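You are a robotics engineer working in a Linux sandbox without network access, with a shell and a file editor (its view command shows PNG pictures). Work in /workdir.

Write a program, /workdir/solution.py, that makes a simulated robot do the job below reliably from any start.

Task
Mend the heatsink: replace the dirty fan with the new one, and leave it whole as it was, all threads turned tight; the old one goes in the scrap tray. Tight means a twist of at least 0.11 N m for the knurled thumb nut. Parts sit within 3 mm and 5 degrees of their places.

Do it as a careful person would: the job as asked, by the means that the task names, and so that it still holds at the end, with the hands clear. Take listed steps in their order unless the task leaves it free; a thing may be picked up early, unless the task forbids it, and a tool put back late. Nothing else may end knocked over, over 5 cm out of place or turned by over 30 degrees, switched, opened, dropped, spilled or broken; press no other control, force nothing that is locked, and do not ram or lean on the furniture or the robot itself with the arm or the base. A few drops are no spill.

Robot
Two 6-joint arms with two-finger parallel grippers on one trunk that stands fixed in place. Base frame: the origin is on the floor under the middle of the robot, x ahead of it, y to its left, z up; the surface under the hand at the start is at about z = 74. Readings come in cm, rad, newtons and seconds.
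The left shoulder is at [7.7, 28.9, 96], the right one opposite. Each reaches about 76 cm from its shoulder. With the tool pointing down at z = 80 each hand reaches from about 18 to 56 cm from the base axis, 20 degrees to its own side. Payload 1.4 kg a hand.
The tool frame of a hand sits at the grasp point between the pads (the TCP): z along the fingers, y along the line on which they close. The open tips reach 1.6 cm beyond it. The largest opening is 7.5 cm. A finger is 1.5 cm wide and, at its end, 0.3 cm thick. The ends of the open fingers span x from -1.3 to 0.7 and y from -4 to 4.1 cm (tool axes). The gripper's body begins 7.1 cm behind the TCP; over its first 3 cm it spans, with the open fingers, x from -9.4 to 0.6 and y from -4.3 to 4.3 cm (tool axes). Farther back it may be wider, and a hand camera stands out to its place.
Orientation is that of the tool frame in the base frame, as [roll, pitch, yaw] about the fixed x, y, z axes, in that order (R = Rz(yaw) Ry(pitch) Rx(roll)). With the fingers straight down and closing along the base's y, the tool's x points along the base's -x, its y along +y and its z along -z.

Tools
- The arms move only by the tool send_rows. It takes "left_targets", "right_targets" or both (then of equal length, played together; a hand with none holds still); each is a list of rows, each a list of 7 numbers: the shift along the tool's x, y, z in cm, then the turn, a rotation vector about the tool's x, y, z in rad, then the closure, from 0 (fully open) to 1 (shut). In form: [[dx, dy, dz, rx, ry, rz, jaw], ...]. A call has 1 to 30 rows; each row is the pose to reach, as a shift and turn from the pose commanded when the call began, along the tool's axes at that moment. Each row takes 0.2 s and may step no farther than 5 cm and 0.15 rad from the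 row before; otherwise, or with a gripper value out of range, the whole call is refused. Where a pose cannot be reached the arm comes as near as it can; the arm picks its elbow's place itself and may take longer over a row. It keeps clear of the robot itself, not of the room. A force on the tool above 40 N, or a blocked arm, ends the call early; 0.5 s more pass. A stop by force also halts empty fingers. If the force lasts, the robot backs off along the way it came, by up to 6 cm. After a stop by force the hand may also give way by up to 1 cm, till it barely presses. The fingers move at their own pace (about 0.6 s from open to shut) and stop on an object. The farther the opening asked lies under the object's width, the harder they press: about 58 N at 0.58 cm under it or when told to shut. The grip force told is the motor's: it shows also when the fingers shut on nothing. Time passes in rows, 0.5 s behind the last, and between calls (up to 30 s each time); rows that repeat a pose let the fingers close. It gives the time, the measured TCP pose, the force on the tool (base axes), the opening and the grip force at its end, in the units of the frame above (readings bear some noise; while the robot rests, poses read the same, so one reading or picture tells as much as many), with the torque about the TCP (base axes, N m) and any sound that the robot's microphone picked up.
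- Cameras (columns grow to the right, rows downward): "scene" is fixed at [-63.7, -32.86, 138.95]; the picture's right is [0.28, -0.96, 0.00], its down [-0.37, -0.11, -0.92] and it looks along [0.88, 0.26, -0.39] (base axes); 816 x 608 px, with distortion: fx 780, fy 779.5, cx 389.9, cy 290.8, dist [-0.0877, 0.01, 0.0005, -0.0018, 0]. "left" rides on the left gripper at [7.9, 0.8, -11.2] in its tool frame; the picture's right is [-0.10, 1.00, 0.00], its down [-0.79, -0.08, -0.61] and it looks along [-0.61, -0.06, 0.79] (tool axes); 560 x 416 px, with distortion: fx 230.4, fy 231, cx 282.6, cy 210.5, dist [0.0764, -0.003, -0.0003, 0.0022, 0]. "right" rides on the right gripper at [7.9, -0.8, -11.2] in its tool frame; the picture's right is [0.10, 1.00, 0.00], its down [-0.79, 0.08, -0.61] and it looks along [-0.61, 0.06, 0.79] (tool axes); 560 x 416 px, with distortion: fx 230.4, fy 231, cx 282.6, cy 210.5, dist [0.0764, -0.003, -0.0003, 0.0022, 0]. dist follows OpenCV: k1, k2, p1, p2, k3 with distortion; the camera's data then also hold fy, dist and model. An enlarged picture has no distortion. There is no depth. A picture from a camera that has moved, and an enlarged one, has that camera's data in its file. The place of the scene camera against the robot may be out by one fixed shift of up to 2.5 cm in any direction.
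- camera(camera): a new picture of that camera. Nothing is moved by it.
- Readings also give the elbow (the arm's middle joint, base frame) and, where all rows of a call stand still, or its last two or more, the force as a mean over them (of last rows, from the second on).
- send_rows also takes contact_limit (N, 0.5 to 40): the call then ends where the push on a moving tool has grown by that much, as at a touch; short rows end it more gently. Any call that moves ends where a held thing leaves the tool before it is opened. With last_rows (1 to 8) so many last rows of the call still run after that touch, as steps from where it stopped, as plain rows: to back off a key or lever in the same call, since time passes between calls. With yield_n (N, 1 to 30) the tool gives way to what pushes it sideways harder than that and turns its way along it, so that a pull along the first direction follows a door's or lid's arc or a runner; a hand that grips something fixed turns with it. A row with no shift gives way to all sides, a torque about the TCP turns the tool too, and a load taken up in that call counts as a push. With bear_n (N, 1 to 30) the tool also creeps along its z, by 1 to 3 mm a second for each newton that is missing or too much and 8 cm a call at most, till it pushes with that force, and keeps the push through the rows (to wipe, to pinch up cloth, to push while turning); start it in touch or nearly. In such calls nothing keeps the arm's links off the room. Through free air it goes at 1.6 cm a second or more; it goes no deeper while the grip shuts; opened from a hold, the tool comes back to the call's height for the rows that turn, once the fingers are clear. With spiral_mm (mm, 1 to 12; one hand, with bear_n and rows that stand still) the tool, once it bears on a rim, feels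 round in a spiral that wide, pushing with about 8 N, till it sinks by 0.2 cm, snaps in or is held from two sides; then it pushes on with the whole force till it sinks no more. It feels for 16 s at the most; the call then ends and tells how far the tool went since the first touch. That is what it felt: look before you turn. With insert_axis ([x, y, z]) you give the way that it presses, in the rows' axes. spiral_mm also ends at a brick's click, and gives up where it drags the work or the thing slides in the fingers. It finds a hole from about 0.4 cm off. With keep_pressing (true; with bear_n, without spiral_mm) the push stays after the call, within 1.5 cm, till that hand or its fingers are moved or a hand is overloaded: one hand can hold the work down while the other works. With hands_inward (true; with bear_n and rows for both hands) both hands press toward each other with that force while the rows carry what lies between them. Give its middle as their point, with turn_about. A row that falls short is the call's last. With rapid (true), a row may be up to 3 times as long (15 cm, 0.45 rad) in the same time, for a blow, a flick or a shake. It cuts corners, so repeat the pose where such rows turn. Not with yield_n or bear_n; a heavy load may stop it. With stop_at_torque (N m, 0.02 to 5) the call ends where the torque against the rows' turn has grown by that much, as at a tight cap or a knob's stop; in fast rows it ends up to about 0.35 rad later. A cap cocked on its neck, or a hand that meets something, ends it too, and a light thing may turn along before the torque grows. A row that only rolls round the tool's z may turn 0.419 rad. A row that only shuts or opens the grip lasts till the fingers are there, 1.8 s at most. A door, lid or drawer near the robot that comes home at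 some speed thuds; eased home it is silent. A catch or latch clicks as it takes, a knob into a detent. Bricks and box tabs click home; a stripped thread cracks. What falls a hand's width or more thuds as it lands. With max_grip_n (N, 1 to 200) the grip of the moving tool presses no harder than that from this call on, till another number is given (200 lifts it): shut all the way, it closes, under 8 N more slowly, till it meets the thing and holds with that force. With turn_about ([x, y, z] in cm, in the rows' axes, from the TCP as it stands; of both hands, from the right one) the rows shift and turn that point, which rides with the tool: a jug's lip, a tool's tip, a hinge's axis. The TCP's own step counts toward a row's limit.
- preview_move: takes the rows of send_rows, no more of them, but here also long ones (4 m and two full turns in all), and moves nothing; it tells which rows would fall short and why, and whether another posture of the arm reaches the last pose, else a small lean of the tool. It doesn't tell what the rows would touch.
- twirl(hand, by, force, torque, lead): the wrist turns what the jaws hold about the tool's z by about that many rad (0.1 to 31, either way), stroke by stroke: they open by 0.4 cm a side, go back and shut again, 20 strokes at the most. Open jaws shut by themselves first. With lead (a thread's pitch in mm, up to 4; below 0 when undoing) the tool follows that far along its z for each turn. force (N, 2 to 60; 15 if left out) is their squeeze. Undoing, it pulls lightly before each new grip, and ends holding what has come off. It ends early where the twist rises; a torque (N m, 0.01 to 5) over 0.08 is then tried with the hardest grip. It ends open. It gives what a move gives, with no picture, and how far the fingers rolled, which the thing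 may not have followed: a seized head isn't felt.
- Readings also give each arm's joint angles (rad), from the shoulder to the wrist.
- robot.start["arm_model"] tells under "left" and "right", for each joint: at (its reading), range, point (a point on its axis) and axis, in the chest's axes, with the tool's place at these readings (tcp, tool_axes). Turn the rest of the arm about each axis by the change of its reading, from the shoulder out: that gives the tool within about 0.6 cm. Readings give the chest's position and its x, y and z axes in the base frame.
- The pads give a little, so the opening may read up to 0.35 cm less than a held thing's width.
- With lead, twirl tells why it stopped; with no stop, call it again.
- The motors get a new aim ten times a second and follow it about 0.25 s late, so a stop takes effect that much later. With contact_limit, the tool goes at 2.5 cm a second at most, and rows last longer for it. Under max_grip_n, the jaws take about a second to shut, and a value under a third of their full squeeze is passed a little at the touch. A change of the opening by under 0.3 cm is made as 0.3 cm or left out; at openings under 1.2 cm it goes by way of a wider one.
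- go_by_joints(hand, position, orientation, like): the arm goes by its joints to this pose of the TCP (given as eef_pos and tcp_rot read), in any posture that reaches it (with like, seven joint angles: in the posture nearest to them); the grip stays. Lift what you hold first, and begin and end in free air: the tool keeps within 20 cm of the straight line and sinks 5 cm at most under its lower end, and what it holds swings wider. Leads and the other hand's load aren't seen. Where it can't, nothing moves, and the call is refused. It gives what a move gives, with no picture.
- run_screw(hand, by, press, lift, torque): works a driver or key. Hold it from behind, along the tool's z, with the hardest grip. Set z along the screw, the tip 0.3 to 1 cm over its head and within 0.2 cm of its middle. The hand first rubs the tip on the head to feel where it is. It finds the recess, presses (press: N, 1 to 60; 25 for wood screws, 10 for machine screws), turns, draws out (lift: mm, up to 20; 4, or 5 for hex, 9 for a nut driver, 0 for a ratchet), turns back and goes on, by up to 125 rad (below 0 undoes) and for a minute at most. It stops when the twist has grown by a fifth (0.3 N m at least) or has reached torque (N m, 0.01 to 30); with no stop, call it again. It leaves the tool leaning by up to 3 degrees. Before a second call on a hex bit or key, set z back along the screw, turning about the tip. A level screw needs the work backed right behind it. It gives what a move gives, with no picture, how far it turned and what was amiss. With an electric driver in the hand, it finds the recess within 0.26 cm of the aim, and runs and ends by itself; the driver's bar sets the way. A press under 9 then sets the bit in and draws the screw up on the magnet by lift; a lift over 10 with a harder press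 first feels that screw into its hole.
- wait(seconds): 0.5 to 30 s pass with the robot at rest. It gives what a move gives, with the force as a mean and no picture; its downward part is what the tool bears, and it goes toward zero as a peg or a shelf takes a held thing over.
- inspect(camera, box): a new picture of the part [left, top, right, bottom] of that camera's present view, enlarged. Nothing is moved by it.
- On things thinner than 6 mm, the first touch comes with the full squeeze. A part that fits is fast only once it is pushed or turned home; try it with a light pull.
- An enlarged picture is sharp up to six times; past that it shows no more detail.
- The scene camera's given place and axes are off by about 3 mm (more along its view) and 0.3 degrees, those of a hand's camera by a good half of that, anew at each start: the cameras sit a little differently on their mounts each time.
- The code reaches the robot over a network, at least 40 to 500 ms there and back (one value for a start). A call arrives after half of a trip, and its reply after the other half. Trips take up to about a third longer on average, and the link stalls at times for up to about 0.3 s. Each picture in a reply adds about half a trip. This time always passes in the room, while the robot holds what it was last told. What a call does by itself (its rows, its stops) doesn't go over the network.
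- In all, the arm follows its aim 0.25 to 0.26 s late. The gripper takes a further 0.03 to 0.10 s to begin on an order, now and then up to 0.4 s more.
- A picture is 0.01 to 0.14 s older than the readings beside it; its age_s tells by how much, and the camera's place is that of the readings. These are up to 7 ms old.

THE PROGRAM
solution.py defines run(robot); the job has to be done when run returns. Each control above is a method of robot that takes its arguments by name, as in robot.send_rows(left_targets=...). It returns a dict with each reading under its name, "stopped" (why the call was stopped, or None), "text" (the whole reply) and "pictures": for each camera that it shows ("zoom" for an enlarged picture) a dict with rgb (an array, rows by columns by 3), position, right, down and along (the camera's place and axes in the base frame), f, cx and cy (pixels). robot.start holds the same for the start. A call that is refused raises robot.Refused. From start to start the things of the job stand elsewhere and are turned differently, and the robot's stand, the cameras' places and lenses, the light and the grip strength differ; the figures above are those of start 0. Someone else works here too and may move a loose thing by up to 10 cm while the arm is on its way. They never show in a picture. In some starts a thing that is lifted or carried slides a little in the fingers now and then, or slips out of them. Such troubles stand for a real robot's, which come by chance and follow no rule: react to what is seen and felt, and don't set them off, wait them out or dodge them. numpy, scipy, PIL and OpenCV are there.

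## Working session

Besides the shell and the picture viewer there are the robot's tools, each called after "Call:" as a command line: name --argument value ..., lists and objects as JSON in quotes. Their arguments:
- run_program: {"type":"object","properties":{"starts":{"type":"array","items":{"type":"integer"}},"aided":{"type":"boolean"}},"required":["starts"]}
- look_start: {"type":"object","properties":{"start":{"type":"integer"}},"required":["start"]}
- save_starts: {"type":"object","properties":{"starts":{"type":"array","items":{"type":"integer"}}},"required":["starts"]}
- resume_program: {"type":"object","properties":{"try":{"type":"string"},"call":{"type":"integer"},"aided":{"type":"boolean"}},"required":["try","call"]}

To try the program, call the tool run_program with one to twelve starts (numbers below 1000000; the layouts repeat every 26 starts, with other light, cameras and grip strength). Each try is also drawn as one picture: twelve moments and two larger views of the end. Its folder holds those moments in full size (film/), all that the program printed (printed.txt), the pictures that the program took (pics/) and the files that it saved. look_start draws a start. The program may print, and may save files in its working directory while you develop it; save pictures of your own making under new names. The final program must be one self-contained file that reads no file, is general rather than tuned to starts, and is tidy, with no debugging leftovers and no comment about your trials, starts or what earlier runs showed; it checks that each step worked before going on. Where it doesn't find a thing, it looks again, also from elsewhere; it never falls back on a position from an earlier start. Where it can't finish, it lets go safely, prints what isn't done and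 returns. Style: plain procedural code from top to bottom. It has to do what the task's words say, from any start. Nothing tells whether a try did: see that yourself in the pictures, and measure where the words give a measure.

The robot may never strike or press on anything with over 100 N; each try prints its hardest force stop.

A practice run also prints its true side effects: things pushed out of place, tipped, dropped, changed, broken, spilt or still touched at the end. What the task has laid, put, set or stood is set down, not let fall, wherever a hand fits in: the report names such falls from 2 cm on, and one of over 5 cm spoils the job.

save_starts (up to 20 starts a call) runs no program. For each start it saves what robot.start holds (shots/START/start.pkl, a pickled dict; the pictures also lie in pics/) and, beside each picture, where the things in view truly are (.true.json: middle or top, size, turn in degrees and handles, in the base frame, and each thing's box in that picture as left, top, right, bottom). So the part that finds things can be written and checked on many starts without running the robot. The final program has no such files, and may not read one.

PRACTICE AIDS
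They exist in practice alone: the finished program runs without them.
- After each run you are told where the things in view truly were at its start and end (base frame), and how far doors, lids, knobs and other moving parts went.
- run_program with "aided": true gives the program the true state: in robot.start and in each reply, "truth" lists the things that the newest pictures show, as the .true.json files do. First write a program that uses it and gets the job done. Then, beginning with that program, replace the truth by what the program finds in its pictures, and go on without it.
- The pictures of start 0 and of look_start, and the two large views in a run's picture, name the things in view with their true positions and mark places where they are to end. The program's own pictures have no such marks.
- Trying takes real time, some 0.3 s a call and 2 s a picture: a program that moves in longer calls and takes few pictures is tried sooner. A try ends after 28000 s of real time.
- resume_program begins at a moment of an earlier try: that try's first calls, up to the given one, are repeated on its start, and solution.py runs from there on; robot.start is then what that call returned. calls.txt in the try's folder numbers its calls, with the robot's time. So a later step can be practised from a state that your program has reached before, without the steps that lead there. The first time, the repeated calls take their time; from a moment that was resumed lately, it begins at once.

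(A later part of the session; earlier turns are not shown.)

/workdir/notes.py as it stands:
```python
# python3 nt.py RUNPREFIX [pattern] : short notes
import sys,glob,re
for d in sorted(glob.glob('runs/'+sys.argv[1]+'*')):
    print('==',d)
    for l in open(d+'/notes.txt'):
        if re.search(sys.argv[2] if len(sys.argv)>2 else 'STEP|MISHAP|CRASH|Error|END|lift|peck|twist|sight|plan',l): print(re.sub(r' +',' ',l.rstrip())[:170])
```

Call:
run_program --starts '[312,313,314,315,316,317,318,319,320,321]'

```text
start 312: the program ran to its end; ended at 1417 s after 710 calls; force stops 0; side effects: none; picture: runs/038_start312/film.png
truly, at the start (base frame, cm): new fan middle [20.5, -9.7, 75.2], turned -87.0 degrees; dust filter middle [38.2, -1.4, 82.6], turned -135.0 degrees; wire guard middle [38.2, -1.4, 83.4], turned -135.0 degrees; knurled thumb nut middle [38.2, 2.1, 84.1], turned -135.0 degrees; knurled thumb nut middle [38.2, -4.9, 84.1], turned -135.0 degrees; dirty fan middle [38.2, -1.4, 81.0], turned -135.0 degrees; cool scrap top [49.9, 13.1, 74.4], turned -135.0 degrees; copper heatsink middle [38.2, -1.4, 78.9], turned -135.0 degrees; ribbed parts rest middle [33.6, -19.4, 74.6], turned -135.0 degrees; scrap tray middle [49.9, 13.1, 75.7], turned -135.0 degrees; brown parts box lid flap middle [20.5, -24.0, 74.1], turned to 0.0 degrees (shut 90.0, open 0.0); brown parts box lid middle [14.0, -30.6, 74.1], turned to 0.0 degrees (shut 90.0, open 0.0); brown parts box right lid wing middle [21.7, -37.9, 74.1], turned to 0.0 degrees (shut 90.0, open 0.0); leaflet middle [58.7, -33.9, 87.3], turned -141.0 degrees; brown parts box right back ear middle [15.3, -45.7, 74.1], turned to 0.0 degrees (shut 90.0, open 0.0)
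truly, at the end (base frame, cm): new fan middle [38.2, -1.5, 81.0], turned -135.0 degrees; dust filter middle [38.2, -1.4, 82.6], turned -135.0 degrees; wire guard middle [38.2, -1.4, 83.4], turned -135.0 degrees; knurled thumb nut middle [38.2, 2.1, 84.1], turned -144.0 degrees; knurled thumb nut middle [38.2, -5.0, 84.1], turned -176.0 degrees; dirty fan middle [49.9, 13.2, 75.6], turned -135.0 degrees; cool scrap top [49.9, 13.1, 74.4], turned -135.0 degrees; brown parts box right lid wing middle [21.7, -37.9, 74.1], turned to 0.0 degrees (shut 90.0, open 0.0); brown parts box lid flap middle [20.5, -24.0, 74.1], turned to 0.0 degrees (shut 90.0, open 0.0); brown parts box right back ear middle [15.3, -45.7, 74.1], turned to 0.0 degrees (shut 90.0, open 0.0); brown parts box lid middle [14.0, -30.6, 74.1], turned to 0.0 degrees (shut 90.0, open 0.0); ribbed parts rest middle [33.6, -19.4, 74.6], turned -135.0 degrees; leaflet middle [58.7, -33.9, 87.3], turned -141.0 degrees; leaflet middle [23.6, -68.1, 87.3], turned -135.0 degrees; brown parts box right side middle [8.2, -53.0, 74.1], turned to 0.0 degrees (shut 90.0, open 0.0); brown parts box middle [-0.1, -44.7, 74.1], turned -45.0 degrees
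truly, parts that move: brown parts box lid flap turns from 90 (shut) to 0 (open) degrees: 0 at the start, 0 to 0 on the way, 0 at the end; brown parts box lid turns from 90 (shut) to 0 (open) degrees: 0 at the start, 0 to 0 on the way, 0 at the end; brown parts box right lid wing turns from 90 (shut) to 0 (open) degrees: 0 at the start, 0 to 0 on the way, 0 at the end; brown parts box right back ear turns from 90 (shut) to 0 (open) degrees: 0 at the start, 0 to 0 on the way, 0 at the end; brown parts box right side turns from 90 (shut) to 0 (open) degrees: 0 at the start, 0 to 0 on the way, 0 at the end; door turns from 0 (shut) to 100 (open) degrees: 0 at the start, 0 to 0 on the way, 0 at the end; door lever turns from 0 (shut) to 40 (open) degrees: -0 at the start, -0 to -0 on the way, -0 at the end; brown parts box back wall turns from 90 (shut) to 0 (open) degrees: -0 at the start, -0 to -0 on the way, -0 at the end

start 313: the program ran to its end; ended at 1494 s after 837 calls; force stops 0; side effects: none; picture: runs/038_start313/film.png
truly, at the start (base frame, cm): new fan middle [29.9, 1.9, 75.2], turned 8.0 degrees; dust filter middle [48.8, 9.2, 82.6], turned -135.0 degrees; wire guard middle [48.8, 9.2, 83.4], turned -135.0 degrees; knurled thumb nut middle [48.8, 12.7, 84.1], turned -135.0 degrees; knurled thumb nut middle [48.8, 5.7, 84.1], turned -135.0 degrees; dirty fan middle [48.8, 9.2, 81.0], turned -135.0 degrees; cool scrap top [60.5, 23.7, 74.4], turned -135.0 degrees; brown parts box lid flap middle [31.1, -13.4, 74.1], turned to 0.0 degrees (shut 90.0, open 0.0); brown parts box left lid wing middle [17.3, -12.2, 74.1], turned to 0.0 degrees (shut 90.0, open 0.0); copper heatsink middle [48.8, 9.2, 78.9], turned -135.0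 degrees; brown parts box lid middle [24.6, -20.0, 74.1], turned to 0.0 degrees (shut 90.0, open 0.0); ribbed parts rest middle [44.2, -8.8, 74.6], turned -135.0 degrees; brown parts box right lid wing middle [32.3, -27.3, 74.1], turned to 0.0 degrees (shut 90.0, open 0.0); brown parts box back wall middle [17.7, -26.8, 74.1], turned to -0.0 degrees (shut 90.0, open 0.0); scrap tray middle [60.5, 23.7, 75.7], turned -135.0 degrees; brown parts box right back ear middle [26.0, -35.1, 74.1], turned to 0.0 degrees (shut 90.0, open 0.0)
truly, at the end (base frame, cm): new fan middle [48.8, 9.3, 81.0], turned -135.0 degrees; dust filter middle [48.8, 9.3, 82.6], turned -135.0 degrees; wire guard middle [48.7, 9.2, 83.4], turned -134.0 degrees; knurled thumb nut middle [48.7, 12.8, 84.1], turned -57.0 degrees; knurled thumb nut middle [48.8, 5.7, 84.1], turned -131.0 degrees; dirty fan middle [60.6, 23.6, 75.6], turned -135.0 degrees; cool scrap top [60.5, 23.7, 74.4], turned -135.0 degrees; brown parts box right back ear middle [26.0, -35.1, 74.1], turned to 0.0 degrees (shut 90.0, open 0.0); leaflet middle [34.2, -57.5, 87.3], turned -135.0 degrees; brown parts box right side middle [18.8, -42.3, 74.1], turned to 0.0 degrees (shut 90.0, open 0.0); brown parts box right lid wing middle [32.3, -27.3, 74.1], turned to 0.0 degrees (shut 90.0, open 0.0); brown parts box back wall middle [17.7, -26.8, 74.1], turned to -0.0 degrees (shut 90.0, open 0.0); brown parts box lid middle [24.6, -20.0, 74.1], turned to 0.0 degrees (shut 90.0, open 0.0); brown parts box middle [10.5, -34.1, 74.1], turned -45.0 degrees; brown parts box lid flap middle [31.1, -13.4, 74.1], turned to 0.0 degrees (shut 90.0, open 0.0); brown parts box left lid wing middle [17.3, -12.2, 74.1], turned to 0.0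 degrees (shut 90.0, open 0.0)
truly, parts that move: brown parts box lid flap turns from 90 (shut) to 0 (open) degrees: 0 at the start, 0 to 0 on the way, 0 at the end; brown parts box left lid wing turns from 90 (shut) to 0 (open) degrees: 0 at the start, 0 to 0 on the way, 0 at the end; brown parts box lid turns from 90 (shut) to 0 (open) degrees: 0 at the start, 0 to 0 on the way, 0 at the end; brown parts box right lid wing turns from 90 (shut) to 0 (open) degrees: 0 at the start, 0 to 0 on the way, 0 at the end; brown parts box back wall turns from 90 (shut) to 0 (open) degrees: -0 at the start, -0 to -0 on the way, -0 at the end; brown parts box right back ear turns from 90 (shut) to 0 (open) degrees: 0 at the start, 0 to 0 on the way, 0 at the end; brown parts box right side turns from 90 (shut) to 0 (open) degrees: 0 at the start, 0 to 0 on the way, 0 at the end; brown parts box right front ear turns from 90 (shut) to 0 (open) degrees: -0 at the start, -0 to -0 on the way, -0 at the end
Trying again: the fingers did not close well on the filter

start 314: the program ran to its end; ended at 1935 s after 889 calls; force stops 0; side effects: none; picture: runs/038_start314/film.png
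truly, at the start (base frame, cm): new fan middle [32.8, 0.5, 75.2], turned 69.0 degrees; dust filter middle [48.8, 9.2, 82.6], turned -135.0 degrees; wire guard middle [48.8, 9.2, 83.4], turned -135.0 degrees; knurled thumb nut middle [48.8, 12.7, 84.1], turned -135.0 degrees; knurled thumb nut middle [48.8, 5.7, 84.1], turned -135.0 degrees; dirty fan middle [48.8, 9.2, 81.0], turned -135.0 degrees; cool scrap top [60.5, 23.7, 74.4], turned -135.0 degrees; brown parts box lid flap middle [31.1, -13.4, 74.1], turned to 0.0 degrees (shut 90.0, open 0.0); brown parts box left lid wing middle [17.3, -12.2, 74.1], turned to 0.0 degrees (shut 90.0, open 0.0); copper heatsink middle [48.8, 9.2, 78.9], turned -135.0 degrees; brown parts box lid middle [24.6, -20.0, 74.1], turned to 0.0 degrees (shut 90.0, open 0.0); ribbed parts rest middle [44.2, -8.8, 74.6], turned -135.0 degrees; brown parts box right lid wing middle [32.3, -27.3, 74.1], turned to 0.0 degrees (shut 90.0, open 0.0); brown parts box back wall middle [17.7, -26.8, 74.1], turned to -0.0 degrees (shut 90.0, open 0.0); scrap tray middle [60.5, 23.7, 75.7], turned -135.0 degrees; brown parts box right back ear middle [26.0, -35.1, 74.1], turned to 0.0 degrees (shut 90.0, open 0.0)
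truly, at the end (base frame, cm): new fan middle [48.7, 9.2, 81.0], turned -135.0 degrees; dust filter middle [48.8, 9.2, 82.6], turned -135.0 degrees; wire guard middle [48.8, 9.1, 83.4], turned -135.0 degrees; knurled thumb nut middle [48.8, 12.7, 84.1], turned -115.0 degrees; knurled thumb nut middle [48.7, 5.6, 84.1], turned -166.0 degrees; dirty fan middle [60.6, 23.8, 75.6], turned -135.0 degrees; cool scrap top [60.5, 23.7, 74.4], turned -135.0 degrees; brown parts box right back ear middle [26.0, -35.1, 74.1], turned to 0.0 degrees (shut 90.0, open 0.0); leaflet middle [34.2, -57.5, 87.3], turned -135.0 degrees; brown parts box right side middle [18.8, -42.3, 74.1], turned to 0.0 degrees (shut 90.0, open 0.0); brown parts box right lid wing middle [32.3, -27.3, 74.1], turned to 0.0 degrees (shut 90.0, open 0.0); brown parts box back wall middle [17.7, -26.8, 74.1], turned to -0.0 degrees (shut 90.0, open 0.0); brown parts box middle [10.5, -34.1, 74.1], turned -45.0 degrees; brown parts box lid middle [24.6, -20.0, 74.1], turned to 0.0 degrees (shut 90.0, open 0.0); brown parts box lid flap middle [31.1, -13.4, 74.1], turned to 0.0 degrees (shut 90.0, open 0.0); brown parts box left lid wing middle [17.3, -12.2, 74.1], turned to 0.0 degrees (shut 90.0, open 0.0)
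truly, parts that move: brown parts box lid flap turns from 90 (shut) to 0 (open) degrees: 0 at the start, 0 to 0 on the way, 0 at the end; brown parts box left lid wing turns from 90 (shut) to 0 (open) degrees: 0 at the start, 0 to 0 on the way, 0 at the end; brown parts box lid turns from 90 (shut) to 0 (open) degrees: 0 at the start, 0 to 0 on the way, 0 at the end; brown parts box right lid wing turns from 90 (shut) to 0 (open) degrees: 0 at the start, 0 to 0 on the way, 0 at the end; brown parts box back wall turns from 90 (shut) to 0 (open) degrees: -0 at the start, -0 to -0 on the way, -0 at the end; brown parts box right back ear turns from 90 (shut) to 0 (open) degrees: 0 at the start, 0 to 0 on the way, 0 at the end; brown parts box right side turns from 90 (shut) to 0 (open) degrees: 0 at the start, 0 to 0 on the way, 0 at the end

start 315: the program ran to its end; ended at 1482 s after 797 calls; force stops 0; side effects: none; picture: runs/038_start315/film.png
truly, at the start (base frame, cm): new fan middle [22.9, -13.7, 75.2], turned 98.0 degrees; dust filter middle [41.7, -4.9, 82.6], turned -135.0 degrees; wire guard middle [41.7, -4.9, 83.4], turned -135.0 degrees; knurled thumb nut middle [41.7, -1.4, 84.1], turned -135.0 degrees; knurled thumb nut middle [41.7, -8.5, 84.1], turned -135.0 degrees; dirty fan middle [41.7, -4.9, 81.0], turned -135.0 degrees; cool scrap top [53.4, 9.6, 74.4], turned -135.0 degrees; ribbed parts rest middle [37.1, -23.0, 74.6], turned -135.0 degrees; copper heatsink middle [41.7, -4.9, 78.9], turned -135.0 degrees; brown parts box lid flap middle [24.0, -27.6, 74.1], turned to 0.0 degrees (shut 90.0, open 0.0); brown parts box lid middle [17.5, -34.1, 74.1], turned to 0.0 degrees (shut 90.0, open 0.0); scrap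 tray middle [53.4, 9.6, 75.7], turned -135.0 degrees; brown parts box right lid wing middle [25.3, -41.4, 74.1], turned to 0.0 degrees (shut 90.0, open 0.0); brown parts box back wall middle [10.7, -41.0, 74.1], turned to -0.0 degrees (shut 90.0, open 0.0); brown parts box right back ear middle [18.9, -49.3, 74.1], turned to 0.0 degrees (shut 90.0, open 0.0); leaflet middle [69.7, -30.3, 87.3], turned -130.0 degrees
truly, at the end (base frame, cm): new fan middle [41.7, -5.0, 81.0], turned -135.0 degrees; dust filter middle [41.8, -4.9, 82.6], turned -135.0 degrees; wire guard middle [41.8, -4.9, 83.4], turned -135.0 degrees; knurled thumb nut middle [41.7, -1.4, 84.1], turned -111.0 degrees; knurled thumb nut middle [41.7, -8.5, 84.1], turned 77.0 degrees; dirty fan middle [53.8, 10.2, 75.6], turned -45.0 degrees; cool scrap top [53.4, 9.6, 74.4], turned -135.0 degrees; brown parts box right lid wing middle [25.3, -41.4, 74.1], turned to 0.0 degrees (shut 90.0, open 0.0); brown parts box lid flap middle [24.0, -27.6, 74.1], turned to 0.0 degrees (shut 90.0, open 0.0); brown parts box lid middle [17.5, -34.1, 74.1], turned to 0.0 degrees (shut 90.0, open 0.0); brown parts box right back ear middle [18.9, -49.3, 74.1], turned to 0.0 degrees (shut 90.0, open 0.0); ribbed parts rest middle [37.1, -23.0, 74.6], turned -135.0 degrees; brown parts box back wall middle [10.7, -41.0, 74.1], turned to -0.0 degrees (shut 90.0, open 0.0); brown parts box right side middle [11.7, -56.5, 74.1], turned to 0.0 degrees (shut 90.0, open 0.0); brown parts box middle [3.4, -48.2, 74.1], turned -45.0 degrees; leaflet middle [27.1, -71.7, 87.3], turned -135.0 degrees
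truly, parts that move: brown parts box lid flap turns from 90 (shut) to 0 (open) degrees: 0 at the start, 0 to 0 on the way, 0 at the end; brown parts box lid turns from 90 (shut) to 0 (open) degrees: 0 at the start, 0 to 0 on the way, 0 at the end; brown parts box right lid wing turns from 90 (shut) to 0 (open) degrees: 0 at the start, 0 to 0 on the way, 0 at the end; brown parts box back wall turns from 90 (shut) to 0 (open) degrees: -0 at the start, -0 to -0 on the way, -0 at the end; brown parts box right back ear turns from 90 (shut) to 0 (open) degrees: 0 at the start, 0 to 0 on the way, 0 at the end; brown parts box right side turns from 90 (shut) to 0 (open) degrees: 0 at the start, 0 to 0 on the way, 0 at the end; brown parts box left lid wing turns from 90 (shut) to 0 (open) degrees: 0 at the start, 0 to 0 on the way, 0 at the end; door turns from 0 (shut) to 100 (open) degrees: 0 at the start, 0 to 0 on the way, 0 at the end
Trying again: the tray is not where it was

start 316: the program ran to its end; ended at 1715 s after 801 calls; force stops 0; side effects: none; picture: runs/038_start316/film.png
truly, at the start (base frame, cm): new fan middle [29.0, -19.4, 75.2], turned -148.0 degrees; dust filter middle [48.8, -12.0, 82.6], turned -135.0 degrees; wire guard middle [48.8, -12.0, 83.4], turned -135.0 degrees; knurled thumb nut middle [48.8, -8.5, 84.1], turned -135.0 degrees; knurled thumb nut middle [48.8, -15.5, 84.1], turned -135.0 degrees; dirty fan middle [48.8, -12.0, 81.0], turned -135.0 degrees; cool scrap top [60.5, 2.5, 74.4], turned -135.0 degrees; brown parts box lid flap middle [31.1, -34.6, 74.1], turned to 0.0 degrees (shut 90.0, open 0.0); ribbed parts rest middle [44.2, -30.0, 74.6], turned -135.0 degrees; brown parts box left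 lid wing middle [17.3, -33.4, 74.1], turned to 0.0 degrees (shut 90.0, open 0.0); copper heatsink middle [48.8, -12.0, 78.9], turned -135.0 degrees; brown parts box lid middle [24.6, -41.2, 74.1], turned to 0.0 degrees (shut 90.0, open 0.0); brown parts box right lid wing middle [32.3, -48.5, 74.1], turned to 0.0 degrees (shut 90.0, open 0.0); brown parts box back wall middle [17.7, -48.0, 74.1], turned to -0.0 degrees (shut 90.0, open 0.0); brown parts box right back ear middle [26.0, -56.3, 74.1], turned to 0.0 degrees (shut 90.0, open 0.0); scrap tray middle [60.5, 2.5, 75.7], turned -135.0 degrees
truly, at the end (base frame, cm): new fan middle [48.8, -12.0, 81.0], turned -135.0 degrees; dust filter middle [48.8, -12.0, 82.6], turned -135.0 degrees; wire guard middle [48.8, -12.0, 83.4], turned -135.0 degrees; knurled thumb nut middle [48.8, -8.5, 84.1], turned 163.0 degrees; knurled thumb nut middle [48.8, -15.5, 84.1], turned -148.0 degrees; dirty fan middle [60.8, 2.4, 75.6], turned -135.0 degrees; cool scrap top [60.5, 2.5, 74.4], turned -135.0 degrees; brown parts box lid flap middle [31.1, -34.6, 74.1], turned to 0.0 degrees (shut 90.0, open 0.0); brown parts box lid middle [24.6, -41.2, 74.1], turned to 0.0 degrees (shut 90.0, open 0.0); brown parts box left lid wing middle [17.3, -33.4, 74.1], turned to 0.0 degrees (shut 90.0, open 0.0); brown parts box right lid wing middle [32.3, -48.5, 74.1], turned to 0.0 degrees (shut 90.0, open 0.0); brown parts box back wall middle [17.7, -48.0, 74.1], turned to -0.0 degrees (shut 90.0, open 0.0); ribbed parts rest middle [44.2, -30.0, 74.6], turned -135.0 degrees; brown parts box right back ear middle [26.0, -56.3, 74.1], turned to 0.0 degrees (shut 90.0, open 0.0); brown parts box middle [10.5, -55.3, 74.1], turned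 -45.0 degrees; door middle [47.5, 68.7, 99.9], turned to 0.0 degrees (shut 0.0, open 100.0)
truly, parts that move: brown parts box lid flap turns from 90 (shut) to 0 (open) degrees: 0 at the start, 0 to 0 on the way, 0 at the end; brown parts box left lid wing turns from 90 (shut) to 0 (open) degrees: 0 at the start, 0 to 0 on the way, 0 at the end; brown parts box lid turns from 90 (shut) to 0 (open) degrees: 0 at the start, 0 to 0 on the way, 0 at the end; brown parts box right lid wing turns from 90 (shut) to 0 (open) degrees: 0 at the start, 0 to 0 on the way, 0 at the end; brown parts box back wall turns from 90 (shut) to 0 (open) degrees: -0 at the start, -0 to -0 on the way, -0 at the end; brown parts box right back ear turns from 90 (shut) to 0 (open) degrees: 0 at the start, 0 to 0 on the way, 0 at the end; door turns from 0 (shut) to 100 (open) degrees: 0 at the start, 0 to 0 on the way, 0 at the end; door lever turns from 0 (shut) to 40 (open) degrees: -0 at the start, -0 to -0 on the way, -0 at the end

start 317: the program ran to its end; ended at 1721 s after 782 calls; force stops 0; side effects: none; picture: runs/038_start317/film.png
truly, at the start (base frame, cm): new fan middle [29.7, -9.4, 75.2], turned -19.0 degrees; dust filter middle [45.3, -1.4, 82.6], turned -135.0 degrees; wire guard middle [45.3, -1.4, 83.4], turned -135.0 degrees; knurled thumb nut middle [45.3, 2.1, 84.1], turned -135.0 degrees; knurled thumb nut middle [45.3, -4.9, 84.1], turned -135.0 degrees; dirty fan middle [45.3, -1.4, 81.0], turned -135.0 degrees; cool scrap top [56.9, 13.1, 74.4], turned -135.0 degrees; brown parts box lid flap middle [27.6, -24.0, 74.1], turned to 0.0 degrees (shut 90.0, open 0.0); ribbed parts rest middle [40.7, -19.4, 74.6], turned -135.0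 degrees; copper heatsink middle [45.3, -1.4, 78.9], turned -135.0 degrees; brown parts box lid middle [21.0, -30.6, 74.1], turned to 0.0 degrees (shut 90.0, open 0.0); brown parts box left lid wing middle [13.7, -22.8, 74.1], turned to 0.0 degrees (shut 90.0, open 0.0); brown parts box right lid wing middle [28.8, -37.9, 74.1], turned to 0.0 degrees (shut 90.0, open 0.0); scrap tray middle [56.9, 13.1, 75.7], turned -135.0 degrees; leaflet middle [65.7, -27.5, 87.3], turned -135.0 degrees
truly, at the end (base frame, cm): new fan middle [45.3, -1.5, 81.0], turned -135.0 degrees; dust filter middle [45.3, -1.4, 82.6], turned -135.0 degrees; wire guard middle [45.3, -1.5, 83.4], turned -135.0 degrees; knurled thumb nut middle [45.3, 2.1, 84.1], turned 171.0 degrees; knurled thumb nut middle [45.3, -5.0, 84.1], turned -138.0 degrees; dirty fan middle [56.8, 13.0, 75.6], turned -135.0 degrees; cool scrap top [56.9, 13.1, 74.4], turned -135.0 degrees; brown parts box right lid wing middle [28.8, -37.9, 74.1], turned to 0.0 degrees (shut 90.0, open 0.0); brown parts box lid middle [21.0, -30.6, 74.1], turned to 0.0 degrees (shut 90.0, open 0.0); brown parts box right back ear middle [22.4, -45.7, 74.1], turned to 0.0 degrees (shut 90.0, open 0.0); brown parts box lid flap middle [27.6, -24.0, 74.1], turned to 0.0 degrees (shut 90.0, open 0.0); brown parts box back wall middle [14.2, -37.4, 74.1], turned to -0.0 degrees (shut 90.0, open 0.0); brown parts box left lid wing middle [13.7, -22.8, 74.1], turned to 0.0 degrees (shut 90.0, open 0.0); brown parts box right side middle [15.2, -53.0, 74.1], turned to 0.0 degrees (shut 90.0, open 0.0); ribbed parts rest middle [40.7, -19.4, 74.6], turned -135.0 degrees; brown parts box middle [7.0, -44.7, 74.1], turned -45.0 degrees
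truly, parts that move: brown parts box lid flap turns from 90 (shut) to 0 (open) degrees: 0 at the start, 0 to 0 on the way, 0 at the end; brown parts box lid turns from 90 (shut) to 0 (open) degrees: 0 at the start, 0 to 0 on the way, 0 at the end; brown parts box left lid wing turns from 90 (shut) to 0 (open) degrees: 0 at the start, 0 to 0 on the way, 0 at the end; brown parts box right lid wing turns from 90 (shut) to 0 (open) degrees: 0 at the start, 0 to 0 on the way, 0 at the end; brown parts box right side turns from 90 (shut) to 0 (open) degrees: 0 at the start, 0 to 0 on the way, 0 at the end; brown parts box right front ear turns from 90 (shut) to 0 (open) degrees: -0 at the start, -0 to -0 on the way, -0 at the end; brown parts box right back ear turns from 90 (shut) to 0 (open) degrees: 0 at the start, 0 to 0 on the way, 0 at the end; brown parts box back wall turns from 90 (shut) to 0 (open) degrees: -0 at the start, -0 to -0 on the way, -0 at the end
Trying again: the fingers did not close well on the guard
Trying again: the fingers did not close well on the filter

start 318: the program ran to its end; ended at 791 s after 403 calls; force stops 0; side effects: none; picture: runs/038_start318/film.png
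truly, at the start (base frame, cm): new fan middle [23.5, -5.9, 75.2], turned -145.0 degrees; dust filter middle [38.2, -1.4, 82.6], turned -135.0 degrees; wire guard middle [38.2, -1.4, 83.4], turned -135.0 degrees; knurled thumb nut middle [38.2, 2.1, 84.1], turned -135.0 degrees; knurled thumb nut middle [38.2, -4.9, 84.1], turned -135.0 degrees; dirty fan middle [38.2, -1.4, 81.0], turned -135.0 degrees; cool scrap top [49.9, 13.1, 74.4], turned -135.0 degrees; copper heatsink middle [38.2, -1.4, 78.9], turned -135.0 degrees; ribbed parts rest middle [33.6, -19.4, 74.6], turned -135.0 degrees; brown parts box lid flap middle [20.5, -24.0, 74.1], turned to 0.0 degrees (shut 90.0, open 0.0); scrap tray middle [49.9, 13.1, 75.7], turned -135.0 degrees; brown parts box lid middle [14.0, -30.6, 74.1], turned to 0.0 degrees (shut 90.0, open 0.0); brown parts box right lid wing middle [21.7, -37.9, 74.1], turned to 0.0 degrees (shut 90.0, open 0.0); brown parts box left back ear middle [-1.2, -29.2, 74.1], turned to 0.0 degrees (shut 90.0, open 0.0); brown parts box back wall middle [7.1, -37.4, 74.1], turned to -0.0 degrees (shut 90.0, open 0.0)
truly, at the end (base frame, cm): new fan middle [15.9, -10.3, 75.2], turned -148.0 degrees; dust filter middle [36.5, -22.4, 75.5], turned -135.0 degrees; wire guard middle [30.8, -16.7, 75.4], turned -135.0 degrees; knurled thumb nut middle [26.8, 2.2, 75.0], turned 103.0 degrees; knurled thumb nut middle [46.5, -17.8, 75.0], turned 148.0 degrees; dirty fan middle [49.9, 13.0, 75.6], turned -45.0 degrees; cool scrap top [49.9, 13.1, 74.4], turned -135.0 degrees; brown parts box right lid wing middle [21.7, -37.9, 74.1], turned to 0.0 degrees (shut 90.0, open 0.0); brown parts box right back ear middle [15.3, -45.7, 74.1], turned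 to 0.0 degrees (shut 90.0, open 0.0); brown parts box lid middle [14.0, -30.6, 74.1], turned to 0.0 degrees (shut 90.0, open 0.0); brown parts box lid flap middle [20.5, -24.0, 74.1], turned to 0.0 degrees (shut 90.0, open 0.0); brown parts box back wall middle [7.1, -37.4, 74.1], turned to -0.0 degrees (shut 90.0, open 0.0); ribbed parts rest middle [33.6, -19.4, 74.6], turned -135.0 degrees; leaflet middle [23.6, -68.1, 87.3], turned -135.0 degrees; brown parts box left lid wing middle [6.7, -22.8, 74.1], turned to 0.0 degrees (shut 90.0, open 0.0); door lever middle [57.3, 58.9, 102.1], turned to -0.0 degrees (shut 0.0, open 40.0)
truly, parts that move: brown parts box lid flap turns from 90 (shut) to 0 (open) degrees: 0 at the start, 0 to 0 on the way, 0 at the end; brown parts box lid turns from 90 (shut) to 0 (open) degrees: 0 at the start, 0 to 0 on the way, 0 at the end; brown parts box right lid wing turns from 90 (shut) to 0 (open) degrees: 0 at the start, 0 to 0 on the way, 0 at the end; brown parts box left back ear turns from 90 (shut) to 0 (open) degrees: 0 at the start, 0 to 0 on the way, 0 at the end; brown parts box back wall turns from 90 (shut) to 0 (open) degrees: -0 at the start, -0 to -0 on the way, -0 at the end; brown parts box right back ear turns from 90 (shut) to 0 (open) degrees: 0 at the start, 0 to 0 on the way, 0 at the end; door lever turns from 0 (shut) to 40 (open) degrees: -0 at the start, -0 to -0 on the way, -0 at the end; door turns from 0 (shut) to 100 (open) degrees: 0 at the start, 0 to 0 on the way, 0 at the end
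Trying again: the fingers did not close well on the dirty fan
Trying again: the fingers did not close well on the dirty fan
Trying again: the new fan is not where it was
Trying again: left hand out of reach, approached as far as the arm can
Trying again: right hand out of reach, approached as far as the arm can
Trying again: no arm can take the new fan there
Trying again: no arm can take the new fan there
Trying again: no arm can take the new fan there
Trying again: no arm can take the new fan there
Trying again: no arm can take the new fan there
Trying again: no arm can take the new fan there
Giving up: no arm can take the new fan there. Not done: mount the new fan, mount the filter, mount the guard, tighten the first nut, tighten the second nut.

start 319: the program ran to its end; ended at 1489 s after 1116 calls; force stops 0; side effects: none; picture: runs/038_start319/film.png
truly, at the start (base frame, cm): new fan middle [19.5, -11.9, 75.2], turned -116.0 degrees; dust filter middle [38.2, -1.4, 82.6], turned -135.0 degrees; wire guard middle [38.2, -1.4, 83.4], turned -135.0 degrees; knurled thumb nut middle [38.2, 2.1, 84.1], turned -135.0 degrees; knurled thumb nut middle [38.2, -4.9, 84.1], turned -135.0 degrees; dirty fan middle [38.2, -1.4, 81.0], turned -135.0 degrees; cool scrap top [49.8, 13.1, 74.4], turned -135.0 degrees; copper heatsink middle [38.2, -1.4, 78.9], turned -135.0 degrees; ribbed parts rest middle [33.6, -19.4, 74.6], turned -135.0 degrees; brown parts box lid flap middle [20.5, -24.0, 74.1], turned to 0.0 degrees (shut 90.0, open 0.0); scrap tray middle [49.8, 13.1, 75.7], turned -135.0 degrees; brown parts box lid middle [14.0, -30.6, 74.1], turned to 0.0 degrees (shut 90.0, open 0.0); brown parts box right lid wing middle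 [21.7, -37.9, 74.1], turned to 0.0 degrees (shut 90.0, open 0.0); leaflet middle [63.9, -25.7, 87.3], turned -131.0 degrees
truly, at the end (base frame, cm): new fan middle [34.7, -32.0, 75.2], turned -89.0 degrees; dust filter middle [36.6, -22.2, 75.5], turned -135.0 degrees; wire guard middle [30.9, -16.4, 75.4], turned -135.0 degrees; knurled thumb nut middle [47.5, -13.9, 75.0], turned 155.0 degrees; knurled thumb nut middle [30.0, 5.9, 75.0], turned -165.0 degrees; dirty fan middle [50.1, 13.5, 75.6], turned -136.0 degrees; cool scrap top [49.8, 13.1, 74.4], turned -135.0 degrees; brown parts box right lid wing middle [21.7, -37.9, 74.1], turned to 0.0 degrees (shut 90.0, open 0.0); brown parts box lid flap middle [20.5, -24.0, 74.1], turned to 0.0 degrees (shut 90.0, open 0.0); brown parts box lid middle [14.0, -30.6, 74.1], turned to 0.0 degrees (shut 90.0, open 0.0); brown parts box right back ear middle [15.4, -45.7, 74.1], turned to 0.0 degrees (shut 90.0, open 0.0); ribbed parts rest middle [33.6, -19.4, 74.6], turned -135.0 degrees; leaflet middle [23.6, -68.1, 87.3], turned -135.0 degrees; brown parts box right side middle [8.2, -53.0, 74.1], turned to 0.0 degrees (shut 90.0, open 0.0); brown parts box middle [-0.1, -44.7, 74.1], turned -45.0 degrees; leaflet middle [64.2, -25.7, 87.3], turned -131.0 degrees
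truly, parts that move: brown parts box lid flap turns from 90 (shut) to 0 (open) degrees: 0 at the start, 0 to 0 on the way, 0 at the end; brown parts box lid turns from 90 (shut) to 0 (open) degrees: 0 at the start, 0 to 0 on the way, 0 at the end; brown parts box right lid wing turns from 90 (shut) to 0 (open) degrees: 0 at the start, 0 to 0 on the way, 0 at the end; brown parts box right back ear turns from 90 (shut) to 0 (open) degrees: 0 at the start, 0 to 0 on the way, 0 at the end; brown parts box right side turns from 90 (shut) to 0 (open) degrees: 0 at the start, 0 to 0 on the way, 0 at the end; door turns from 0 (shut) to 100 (open) degrees: 0 at the start, 0 to 0 on the way, 0 at the end; door lever turns from 0 (shut) to 40 (open) degrees: -0 at the start, -0 to -0 on the way, -0 at the end; brown parts box back wall turns from 90 (shut) to 0 (open) degrees: -0 at the start, -0 to -0 on the way, -0 at the end
Trying again: the new fan does not go onto the studs
Trying again: the new fan does not go onto the studs
Trying again: the new fan does not go onto the studs
Trying again: the new fan does not go onto the studs
Trying again: the new fan does not go onto the studs
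Trying again: the new fan does not go onto the studs
Trying again: the new fan does not go onto the studs
Trying again: the new fan does not go onto the studs
Trying again: the new fan does not go onto the studs
Giving up: the new fan does not go onto the studs. Not done: mount the new fan, mount the filter, mount the guard, tighten the first nut, tighten the second nut.

start 320: the program ran to its end; ended at 1062 s after 567 calls; force stops 0; side effects: none; picture: runs/038_start320/film.png
truly, at the start (base frame, cm): new fan middle [25.4, -2.7, 75.2], turned -25.0 degrees; dust filter middle [41.7, 2.1, 82.6], turned -135.0 degrees; wire guard middle [41.7, 2.1, 83.4], turned -135.0 degrees; knurled thumb nut middle [41.7, 5.7, 84.1], turned -135.0 degrees; knurled thumb nut middle [41.7, -1.4, 84.1], turned -135.0 degrees; dirty fan middle [41.7, 2.1, 81.0], turned -135.0 degrees; cool scrap top [53.4, 16.6, 74.4], turned -135.0 degrees; brown parts box lid flap middle [24.0, -20.5, 74.1], turned to 0.0 degrees (shut 90.0, open 0.0); copper heatsink middle [41.7, 2.1, 78.9], turned -135.0 degrees; ribbed parts rest middle [37.1, -15.9, 74.6], turned -135.0 degrees; brown parts box lid middle [17.5, -27.0, 74.1], turned to 0.0 degrees (shut 90.0, open 0.0); scrap tray middle [53.4, 16.6, 75.7], turned -135.0 degrees; brown parts box right lid wing middle [25.3, -34.3, 74.1], turned to 0.0 degrees (shut 90.0, open 0.0); brown parts box back wall middle [10.6, -33.9, 74.1], turned to -0.0 degrees (shut 90.0, open 0.0); brown parts box right back ear middle [18.9, -42.2, 74.1], turned to 0.0 degrees (shut 90.0, open 0.0)
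truly, at the end (base frame, cm): new fan middle [41.7, 2.1, 81.0], turned -135.0 degrees; dust filter middle [41.6, 2.1, 82.6], turned -135.0 degrees; wire guard middle [41.7, 2.1, 83.4], turned -135.0 degrees; knurled thumb nut middle [38.1, 15.9, 75.0], turned 59.0 degrees; knurled thumb nut middle [48.9, -29.9, 75.0], turned -12.0 degrees; dirty fan middle [53.4, 16.5, 75.6], turned -135.0 degrees; cool scrap top [53.4, 16.6, 74.4], turned -135.0 degrees; brown parts box right lid wing middle [25.3, -34.3, 74.1], turned to 0.0 degrees (shut 90.0, open 0.0); brown parts box right back ear middle [18.9, -42.2, 74.1], turned to 0.0 degrees (shut 90.0, open 0.0); brown parts box lid middle [17.5, -27.0, 74.1], turned to 0.0 degrees (shut 90.0, open 0.0); brown parts box lid flap middle [24.0, -20.5, 74.1], turned to 0.0 degrees (shut 90.0, open 0.0); brown parts box back wall middle [10.6, -33.9, 74.1], turned to -0.0 degrees (shut 90.0, open 0.0); leaflet middle [27.1, -64.6, 87.3], turned -135.0 degrees; brown parts box right side middle [11.7, -49.4, 74.1], turned to 0.0 degrees (shut 90.0, open 0.0); ribbed parts rest middle [37.1, -15.9, 74.6], turned -135.0 degrees; scrap tray middle [53.4, 16.6, 75.7], turned -135.0 degrees
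truly, parts that move: brown parts box lid flap turns from 90 (shut) to 0 (open) degrees: 0 at the start, 0 to 0 on the way, 0 at the end; brown parts box lid turns from 90 (shut) to 0 (open) degrees: 0 at the start, 0 to 0 on the way, 0 at the end; brown parts box right lid wing turns from 90 (shut) to 0 (open) degrees: 0 at the start, 0 to 0 on the way, 0 at the end; brown parts box back wall turns from 90 (shut) to 0 (open) degrees: -0 at the start, -0 to -0 on the way, -0 at the end; brown parts box right back ear turns from 90 (shut) to 0 (open) degrees: 0 at the start, 0 to 0 on the way, 0 at the end; brown parts box right side turns from 90 (shut) to 0 (open) degrees: 0 at the start, 0 to 0 on the way, 0 at the end; door lever turns from 0 (shut) to 40 (open) degrees: -0 at the start, -0 to -0 on the way, -0 at the end
Trying again: the second nut is not where it was
Trying again: the first nut does not show on its stud
Trying again: the first nut does not show on its stud
Trying again: the first nut does not show on its stud
Trying again: the first nut does not show on its stud
Trying again: the first nut does not show on its stud
Trying again: the first nut does not show on its stud
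Trying again: the first nut does not show on its stud
Trying again: the first nut does not show on its stud
Trying again: the first nut does not show on its stud
Giving up: the first nut does not show on its stud. Not done: tighten the first nut, tighten the second nut.

start 321: the program ran to its end; ended at 1480 s after 737 calls; force stops 0; side effects: none; picture: runs/038_start321/film.png
truly, at the start (base frame, cm): new fan middle [26.9, -15.5, 75.2], turned 131.0 degrees; dust filter middle [45.3, -8.5, 82.6], turned -135.0 degrees; wire guard middle [45.3, -8.5, 83.4], turned -135.0 degrees; knurled thumb nut middle [45.3, -4.9, 84.1], turned -135.0 degrees; knurled thumb nut middle [45.3, -12.0, 84.1], turned -135.0 degrees; dirty fan middle [45.3, -8.5, 81.0], turned -135.0 degrees; cool scrap top [56.9, 6.0, 74.4], turned -135.0 degrees; copper heatsink middle [45.3, -8.5, 78.9], turned -135.0 degrees; ribbed parts rest middle [40.7, -26.5, 74.6], turned -135.0 degrees; brown parts box lid flap middle [27.6, -31.1, 74.1], turned to 0.0 degrees (shut 90.0, open 0.0); brown parts box left lid wing middle [13.7, -29.9, 74.1], turned to 0.0 degrees (shut 90.0, open 0.0); brown parts box lid middle [21.0, -37.6, 74.1], turned to 0.0 degrees (shut 90.0, open 0.0); brown parts box right lid wing middle [28.8, -44.9, 74.1], turned to 0.0 degrees (shut 90.0, open 0.0); brown parts box back wall middle [14.2, -44.5, 74.1], turned to -0.0 degrees (shut 90.0, open 0.0); scrap tray middle [56.9, 6.0, 75.7], turned -135.0 degrees; brown parts box right back ear middle [22.4, -52.8, 74.1], turned to 0.0 degrees (shut 90.0, open 0.0)
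truly, at the end (base frame, cm): new fan middle [45.3, -8.5, 81.0], turned -135.0 degrees; dust filter middle [45.3, -8.5, 82.6], turned -135.0 degrees; wire guard middle [45.3, -8.5, 83.4], turned -135.0 degrees; knurled thumb nut middle [45.3, -5.0, 84.1], turned 143.0 degrees; knurled thumb nut middle [45.3, -12.0, 84.1], turned -147.0 degrees; dirty fan middle [57.0, 6.2, 75.6], turned -135.0 degrees; cool scrap top [56.9, 6.0, 74.4], turned -135.0 degrees; brown parts box lid flap middle [27.6, -31.1, 74.1], turned to 0.0 degrees (shut 90.0, open 0.0); brown parts box lid middle [21.0, -37.6, 74.1], turned to 0.0 degrees (shut 90.0, open 0.0); brown parts box right lid wing middle [28.8, -44.9, 74.1], turned to 0.0 degrees (shut 90.0, open 0.0); ribbed parts rest middle [40.7, -26.5, 74.6], turned -135.0 degrees; brown parts box left lid wing middle [13.7, -29.9, 74.1], turned to 0.0 degrees (shut 90.0, open 0.0); brown parts box back wall middle [14.2, -44.5, 74.1], turned to -0.0 degrees (shut 90.0, open 0.0); brown parts box right back ear middle [22.4, -52.8, 74.1], turned to 0.0 degrees (shut 90.0, open 0.0); brown parts box right side middle [15.2, -60.0, 74.1], turned to 0.0 degrees (shut 90.0, open 0.0); door middle [44.0, 72.3, 99.9], turned to 0.0 degrees (shut 0.0, open 100.0)
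truly, parts that move: brown parts box lid flap turns from 90 (shut) to 0 (open) degrees: 0 at the start, 0 to 0 on the way, 0 at the end; brown parts box left lid wing turns from 90 (shut) to 0 (open) degrees: 0 at the start, 0 to 0 on the way, 0 at the end; brown parts box lid turns from 90 (shut) to 0 (open) degrees: 0 at the start, 0 to 0 on the way, 0 at the end; brown parts box right lid wing turns from 90 (shut) to 0 (open) degrees: 0 at the start, 0 to 0 on the way, 0 at the end; brown parts box back wall turns from 90 (shut) to 0 (open) degrees: -0 at the start, -0 to -0 on the way, -0 at the end; brown parts box right back ear turns from 90 (shut) to 0 (open) degrees: 0 at the start, 0 to 0 on the way, 0 at the end; door turns from 0 (shut) to 100 (open) degrees: 0 at the start, 0 to 0 on the way, 0 at the end; door lever turns from 0 (shut) to 40 (open) degrees: -0 at the start, -0 to -0 on the way, -0 at the end
Trying again: the fingers did not close well on the filter
```

```bash
cd /workdir; python3 notes.py 038_start320 'STEP|MISHAP|hunt|plan|sight (first|second)' | sed -n '1,200p' | cut -c1-150 | grep -v 'plan \(guard\|filter\|dirty\|new\)' | head -60
```

```text
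== runs/038_start320
[0] STEP find the things 0 0
[20] STEP take off the first nut 32 None
[129] plan first nut 0.30 left tilt 12 turn -44 goal [30. 6. 74.] 90
[132] sight first nut held 0.73 [-0.71 -0.11 0.99 0.04 -0.12 0. ]
[136] sight first nut 0.66 [ 1.53 0.67 -0.16 0.11 0.02 2.99]
[136] STEP take off the second nut 352 None
[240] plan second nut 0.11 right tilt 13 turn -16 goal [ 49. -30. 74.] 90
[243] sight second nut held 0.67 [ 0.14 0.12 -0.04 -0.12 0.11 -0. ]
[247] sight second nut 0.36 [-0.29 22.52 0.21 -0. 0. 0.82]
[247] MISHAP the second nut is not where it was @ take_off_nut stand_nut lay locate
[253] hunt second nut 0.53 [ 50.56 -26.54 74.86] 89
[254] hunt second nut 0.23 [ 55.46 -26. 74.92] 90
[255] hunt second nut 0.28 [ 56.49 -25.95 74.9 ] 90
[258] hunt second nut 0.57 [ 48.65 -28.75 74.87] 90
[258] plan second nut 16.48 right tilt 89 turn -90 goal [ 49. -28.48 74.9 ] -90
[260] sight second nut 0.62 [ 0.7 0.33 -0.74 -0.02 0.02 4.07]
[262] sight second nut 0.73 [-0.23 1.19 0.29 -0.03 0.02 -0.55]
[272] sight second nut held 0.67 [-0.36 -1.67 -0.07 0.39 0.01 -0. ]
[276] sight second nut 0.68 [ 1.12 -1.1 -0.18 0.06 0. 0.75]
[276] plan second nut 0.59 right tilt 52 turn 0 goal [ 49. -30. 74.] 0
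[279] sight second nut 0.82 [-0.63 -0.83 -1.68 0.13 -0. -1.41]
[281] sight second nut 0.85 [-0.07 0.51 -1.09 0.05 0. 0.54]
[288] sight second nut held 0.63 [ 2.92 1.02 -1.57 0.31 -0.11 -0. ]
[292] sight second nut 0.69 [-3.75 0.47 -0.35 -0.07 -0.13 -0.08]
[292] STEP lay the guard aside 736 None
[314] STEP lay the filter aside 769 None
[338] STEP scrap the dirty fan 806 None
[361] STEP mount the new fan 852 None
[397] STEP mount the filter 919 None
[434] STEP mount the guard 980 None
[464] STEP tighten the first nut 1026 None
[464] plan first nut 0.34 right tilt 12 turn 0 goal [2.5 2.5 9.15] 45
[467] sight first nut 0.84 [ 0.32 3.95 0.08 -0.09 0.09 -5.05]
[469] sight first nut 0.90 [-1.59 0.62 -0. -0.01 0.02 8.5 ]
[481] sight first nut held 0.76 [-0.92 0.82 0.11 0.16 -0.14 -0. ]
[499] sight first nut 0.42 [ 2.69 -6.9 -0.05 -0.01 -0. 0. ]
[499] MISHAP the first nut does not show on its stud @ put_on_nut tighten come_to_nut nut_rise
[506] sight first nut 0.33 [ 2.41 -6.64 0.16 0.01 -0.01 0. ]
[506] MISHAP the first nut does not show on its stud @ put_on_nut tighten come_to_nut nut_rise
[513] sight first nut 0.38 [ 2.84 -5.32 -0.09 -0.01 0. 0. ]
[513] MISHAP the first nut does not show on its stud @ put_on_nut tighten come_to_nut nut_rise
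[520] sight first nut 0.36 [ 3.17 -6.06 -0.05 -0.01 -0. 0. ]
[520] MISHAP the first nut does not show on its stud @ put_on_nut tighten come_to_nut nut_rise
[527] sight first nut 0.38 [ 3.22 -5.85 -0.04 0. -0.01 -0. ]
[527] MISHAP the first nut does not show on its stud @ put_on_nut tighten come_to_nut nut_rise
[534] sight first nut 0.41 [ 2.94 -5.47 -0.09 -0. -0. 0. ]
[534] MISHAP the first nut does not show on its stud @ put_on_nut tighten come_to_nut nut_rise
[541] sight first nut 0.37 [ 3.16 -6.97 -0.02 0.01 -0. 0. ]
[541] MISHAP the first nut does not show on its stud @ put_on_nut tighten come_to_nut nut_rise
[548] sight first nut 0.35 [ 3.08 -5.84 -0.01 -0.01 -0. 0. ]
[548] MISHAP the first nut does not show on its stud @ put_on_nut tighten come_to_nut nut_rise
[555] sight first nut 0.32 [ 3.27 -5.84 -0.07 -0. 0. 0. ]
[555] MISHAP the first nut does not show on its stud @ put_on_nut tighten come_to_nut nut_rise
[562] sight first nut 0.33 [ 0.33 -3.45 -0.13 0. -0. 0. ]
```

```bash
cd /workdir && python3 notes.py 038_start319 '.' | sed -n '/STEP mount the new/,$p' | head -50 | cut -c1-150; python3 notes.py 038_start318 '.' | sed -n '/STEP scrap/,$p' | head -50 | cut -c1-150
```

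```text
[307] STEP mount the new fan 712 None
[311] sight new fan 0.90 [-0.3 -1.13 1.2 -0.21 0.2 0.09]
[311] label [0.92 0.1 0.36 0.09]
[311] plan new fan 3.59 right tilt 21 turn -87 goal [0. 0. 5.8] 0
[316] sight new fan 0.79 [-0.45 0.87 0.28 0.09 -0.07 0.1 ]
[318] sight new fan 0.79 [ 0.08 -0.08 0.11 0.02 0.03 0.01]
[322] grasp [-1.17 0.66 -0.92]
[327] sight new fan held 0.44 [ 0.53 3.97 -2.11 6.27 -5.07 7.91]
[333] sight new fan held 0.43 [ 0.52 3.48 -2.55 5.74 -5.41 7.84]
[333] peck [ 1.48 -4.85 -2.97] [-0.7 -0.76 -0.5 ] hover [0.48 0.18 0.76]
[336] sight new fan held 0.46 [ 0.69 3.8 -2.53 6.03 -5.49 7.81]
[345] sight new fan held 0.43 [ 0.68 3.76 -3.02 5.94 -5.29 7.94]
[345] peck [ 1.2 -3.58 -0.2 ] [-0.44 -0.86 -0.2 ] hover [ 1.26 -2.46 -0.77]
[348] sight new fan held 0.44 [ 0.64 3.88 -2.42 6.08 -5.06 8.04]
[348] peck [ 1.85 -4.55 -2.48] [-0.61 -1.33 -0.36] hover [ 1.26 -2.46 -0.77]
[351] sight new fan held 0.41 [ 0.94 3.1 -2.41 6.11 -4.69 -3.04]
[360] sight new fan held 0.43 [ 0.31 4. -2. 6.59 -4.24 -2.22]
[360] peck [ 0.74 -3.39 0.47] [-0.47 -0.52 -0.32] hover [ 1.02 -1.59 -0.55]
[363] sight new fan held 0.46 [ 0.41 3.44 -2.48 5.91 -5.15 7.97]
[363] peck [ 1.76 -3.63 -0.48] [-0.69 -1.1 -0.49] hover [ 1.02 -1.59 -0.55]
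[366] sight new fan held 0.42 [ 1.66 4.27 -2.37 6.7 -8.27 7.52]
[375] sight new fan held 0.45 [ 0.79 3.97 -2.17 5.86 -5.51 7.8 ]
[375] peck [ 1.57 -3.92 -1.01] [-0.49 -0.62 -0.11] hover [ 1.59 -0.71 0.24]
[378] sight new fan held 0.44 [ 0.68 4.76 -1.53 6.09 -5.35 7.91]
[387] sight new fan held 0.45 [ 0.37 3.78 -2.21 6.13 -5.28 7.9 ]
[387] peck [ 1.52 -3.45 0.3 ] [-0.41 -0.64 -0.09] hover [ 1.04 -1.58 -0.43]
[390] sight new fan held 0.45 [ 0.63 3.81 -2.83 5.8 -5.29 7.82]
[390] peck [ 1.96 -4.08 -0.97] [-0.58 -1.09 -0.33] hover [ 1.04 -1.58 -0.43]
[391] MISHAP the new fan does not go onto the studs @ mount thread_on
[393] plan new fan 0.58 right tilt 21 turn -87 goal [0. 0. 5.8] 0
[396] sight new fan held 0.43 [ 0.46 4.14 -1.97 5.8 -5.6 7.86]
[405] sight new fan held 0.44 [ 0.58 3.89 -1.89 6.11 -4.98 7.95]
[405] peck [ 0.9 -3.75 -1.14] [-0.5 -0.61 -0.42] hover [ 1.58 -1.27 -0.72]
[408] sight new fan held 0.46 [ 0.53 3.35 -2.42 5.76 -5.15 7.9 ]
[408] peck [ 2.09 -4.07 -1.8 ] [-0.69 -0.96 -0.36] hover [ 1.58 -1.27 -0.72]
[411] sight new fan held 0.44 [ 0.64 3.99 -2.31 6.23 -5.03 7.9 ]
[420] sight new fan held 0.46 [ 0.97 3.77 -1.69 6.18 -5.28 7.83]
[420] peck [ 0.43 -3.07 -0.03] [-0.31 -0.27 -0.26] hover [ 1.09 -1.79 -0.84]
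[423] sight new fan held 0.44 [ 0.68 3.99 -2.34 6.04 -5.18 7.82]
[423] peck [ 1.09 -3.66 -0.44] [-0.47 -0.7 -0.31] hover [ 1.09 -1.79 -0.84]
[426] sight new fan held 0.44 [ 1.83 4.26 -1.62 6.54 -8.04 7.48]
[426] peck [ 1.14 -3.64 -0.68] [-0.56 -0.63 -0.67] hover [ 1.09 -1.79 -0.84]
[429] sight new fan held 0.45 [ 0.49 3.7 -2.54 5.74 -5.2 7.93]
[429] peck [ 2.03 -3.95 -0.25] [-1.25 -0.91 -0.03] hover [ 1.09 -1.79 -0.84]
[432] sight new fan held 0.43 [ 0.85 4.29 -1.96 5.79 -5.77 7.75]
[434] learn right [-0.12 1.7 -0.02 -0.02 -0.08 0.21] 26.12
[441] sight new fan held 0.42 [ 0.84 3.83 -2.49 5.63 -5.7 7.7 ]
[441] peck [ 1.61 -3.39 0.13] [-0.42 -0.67 -0.29] hover [ 2.05 -1.85 -0.31]
[444] sight new fan held 0.44 [ 1.98 4.23 -1.58 6.88 -8.13 7.59]
[444] peck [ 2.67 -3.94 -1.59] [-0.58 -1.27 -0.53] hover [ 2.05 -1.85 -0.31]
[298] STEP scrap the dirty fan 707 None
[298] plan dirty fan 0.31 left tilt 7 turn -24 goal [0. 0. 0.4] 0
[304] sight dirty fan 0.85 [-0.12 0.16 0.25 0.15 -0.01 0.15]
[307] sight dirty fan 0.89 [-0.75 -1.08 0.76 -0.04 -0.02 -0.18]
[314] grasp [-1.4 0.93 -3.99]
[314] MISHAP the fingers did not close well on the dirty fan @ lay fetch
[317] plan dirty fan 0.89 left tilt 7 turn -24 goal [0. 0. 0.4] -90
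[321] sight dirty fan 0.85 [ 0.74 0.82 -0.96 -0.01 0.03 -0.01]
[324] sight dirty fan 0.89 [-0.23 -0.3 0.29 -0.09 0.11 0.03]
[331] grasp [ 1.82 2.75 -3.95]
[331] MISHAP the fingers did not close well on the dirty fan @ lay fetch
[334] plan dirty fan 0.91 left tilt 7 turn -24 goal [0. 0. 0.4] 90
[338] sight dirty fan 0.80 [ 0.09 0.21 -0.61 -0.07 0.16 -0.39]
[341] sight dirty fan 0.83 [ 0.66 0.66 0.39 0.09 -0.07 0.1 ]
[347] grasp [-0.03 -3.27 0.38]
[352] sight tray 0.87 [-5.09 1.16 -1.98 0.08 0.08 -0.34]
[353] sight dirty fan held 0.92 [ 0.07 -1.25 1.08 0.48 0.05 0.26]
[357] sight dirty fan 0.99 [ 0.52 -2.37 1.68 0.48 -0.11 0.01]
[357] STEP mount the new fan 786 None
[361] sight new fan 0.88 [-0.35 -0.06 2.03 -0.14 0.32 -0.29]
[361] label [0.94 0.09 0.4 0.1 ]
[361] plan new fan 1.96 right tilt 0 turn -85 goal [0. 0. 5.8] 0
[366] sight new fan 0.00 [0. 0. 0. 0. 0. 0.]
[366] MISHAP the new fan is not where it was @ mount fetch locate
[374] hunt new fan 0.60 [ 17.12 -10. 74.07] 1
[375] MISHAP left hand out of reach, approached as far as the arm can @ mount read_hub look_at travel go send
[382] MISHAP right hand out of reach, approached as far as the arm can @ mount read_hub look_at travel go send
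[390] sight new fan 0.75 [-0.42 0.6 2.67 0.75 0.75 -0.51]
[390] label [0.92 0.09 0.43 0.11]
[390] MISHAP no arm can take the new fan there @ mount fetch choose choose
[392] MISHAP no arm can take the new fan there @ mount fetch choose choose
[394] MISHAP no arm can take the new fan there @ mount fetch choose choose
[395] MISHAP no arm can take the new fan there @ mount fetch choose choose
[396] MISHAP no arm can take the new fan there @ mount fetch choose choose
[397] MISHAP no arm can take the new fan there @ mount fetch choose choose
[403] END 877.37 43.31
```

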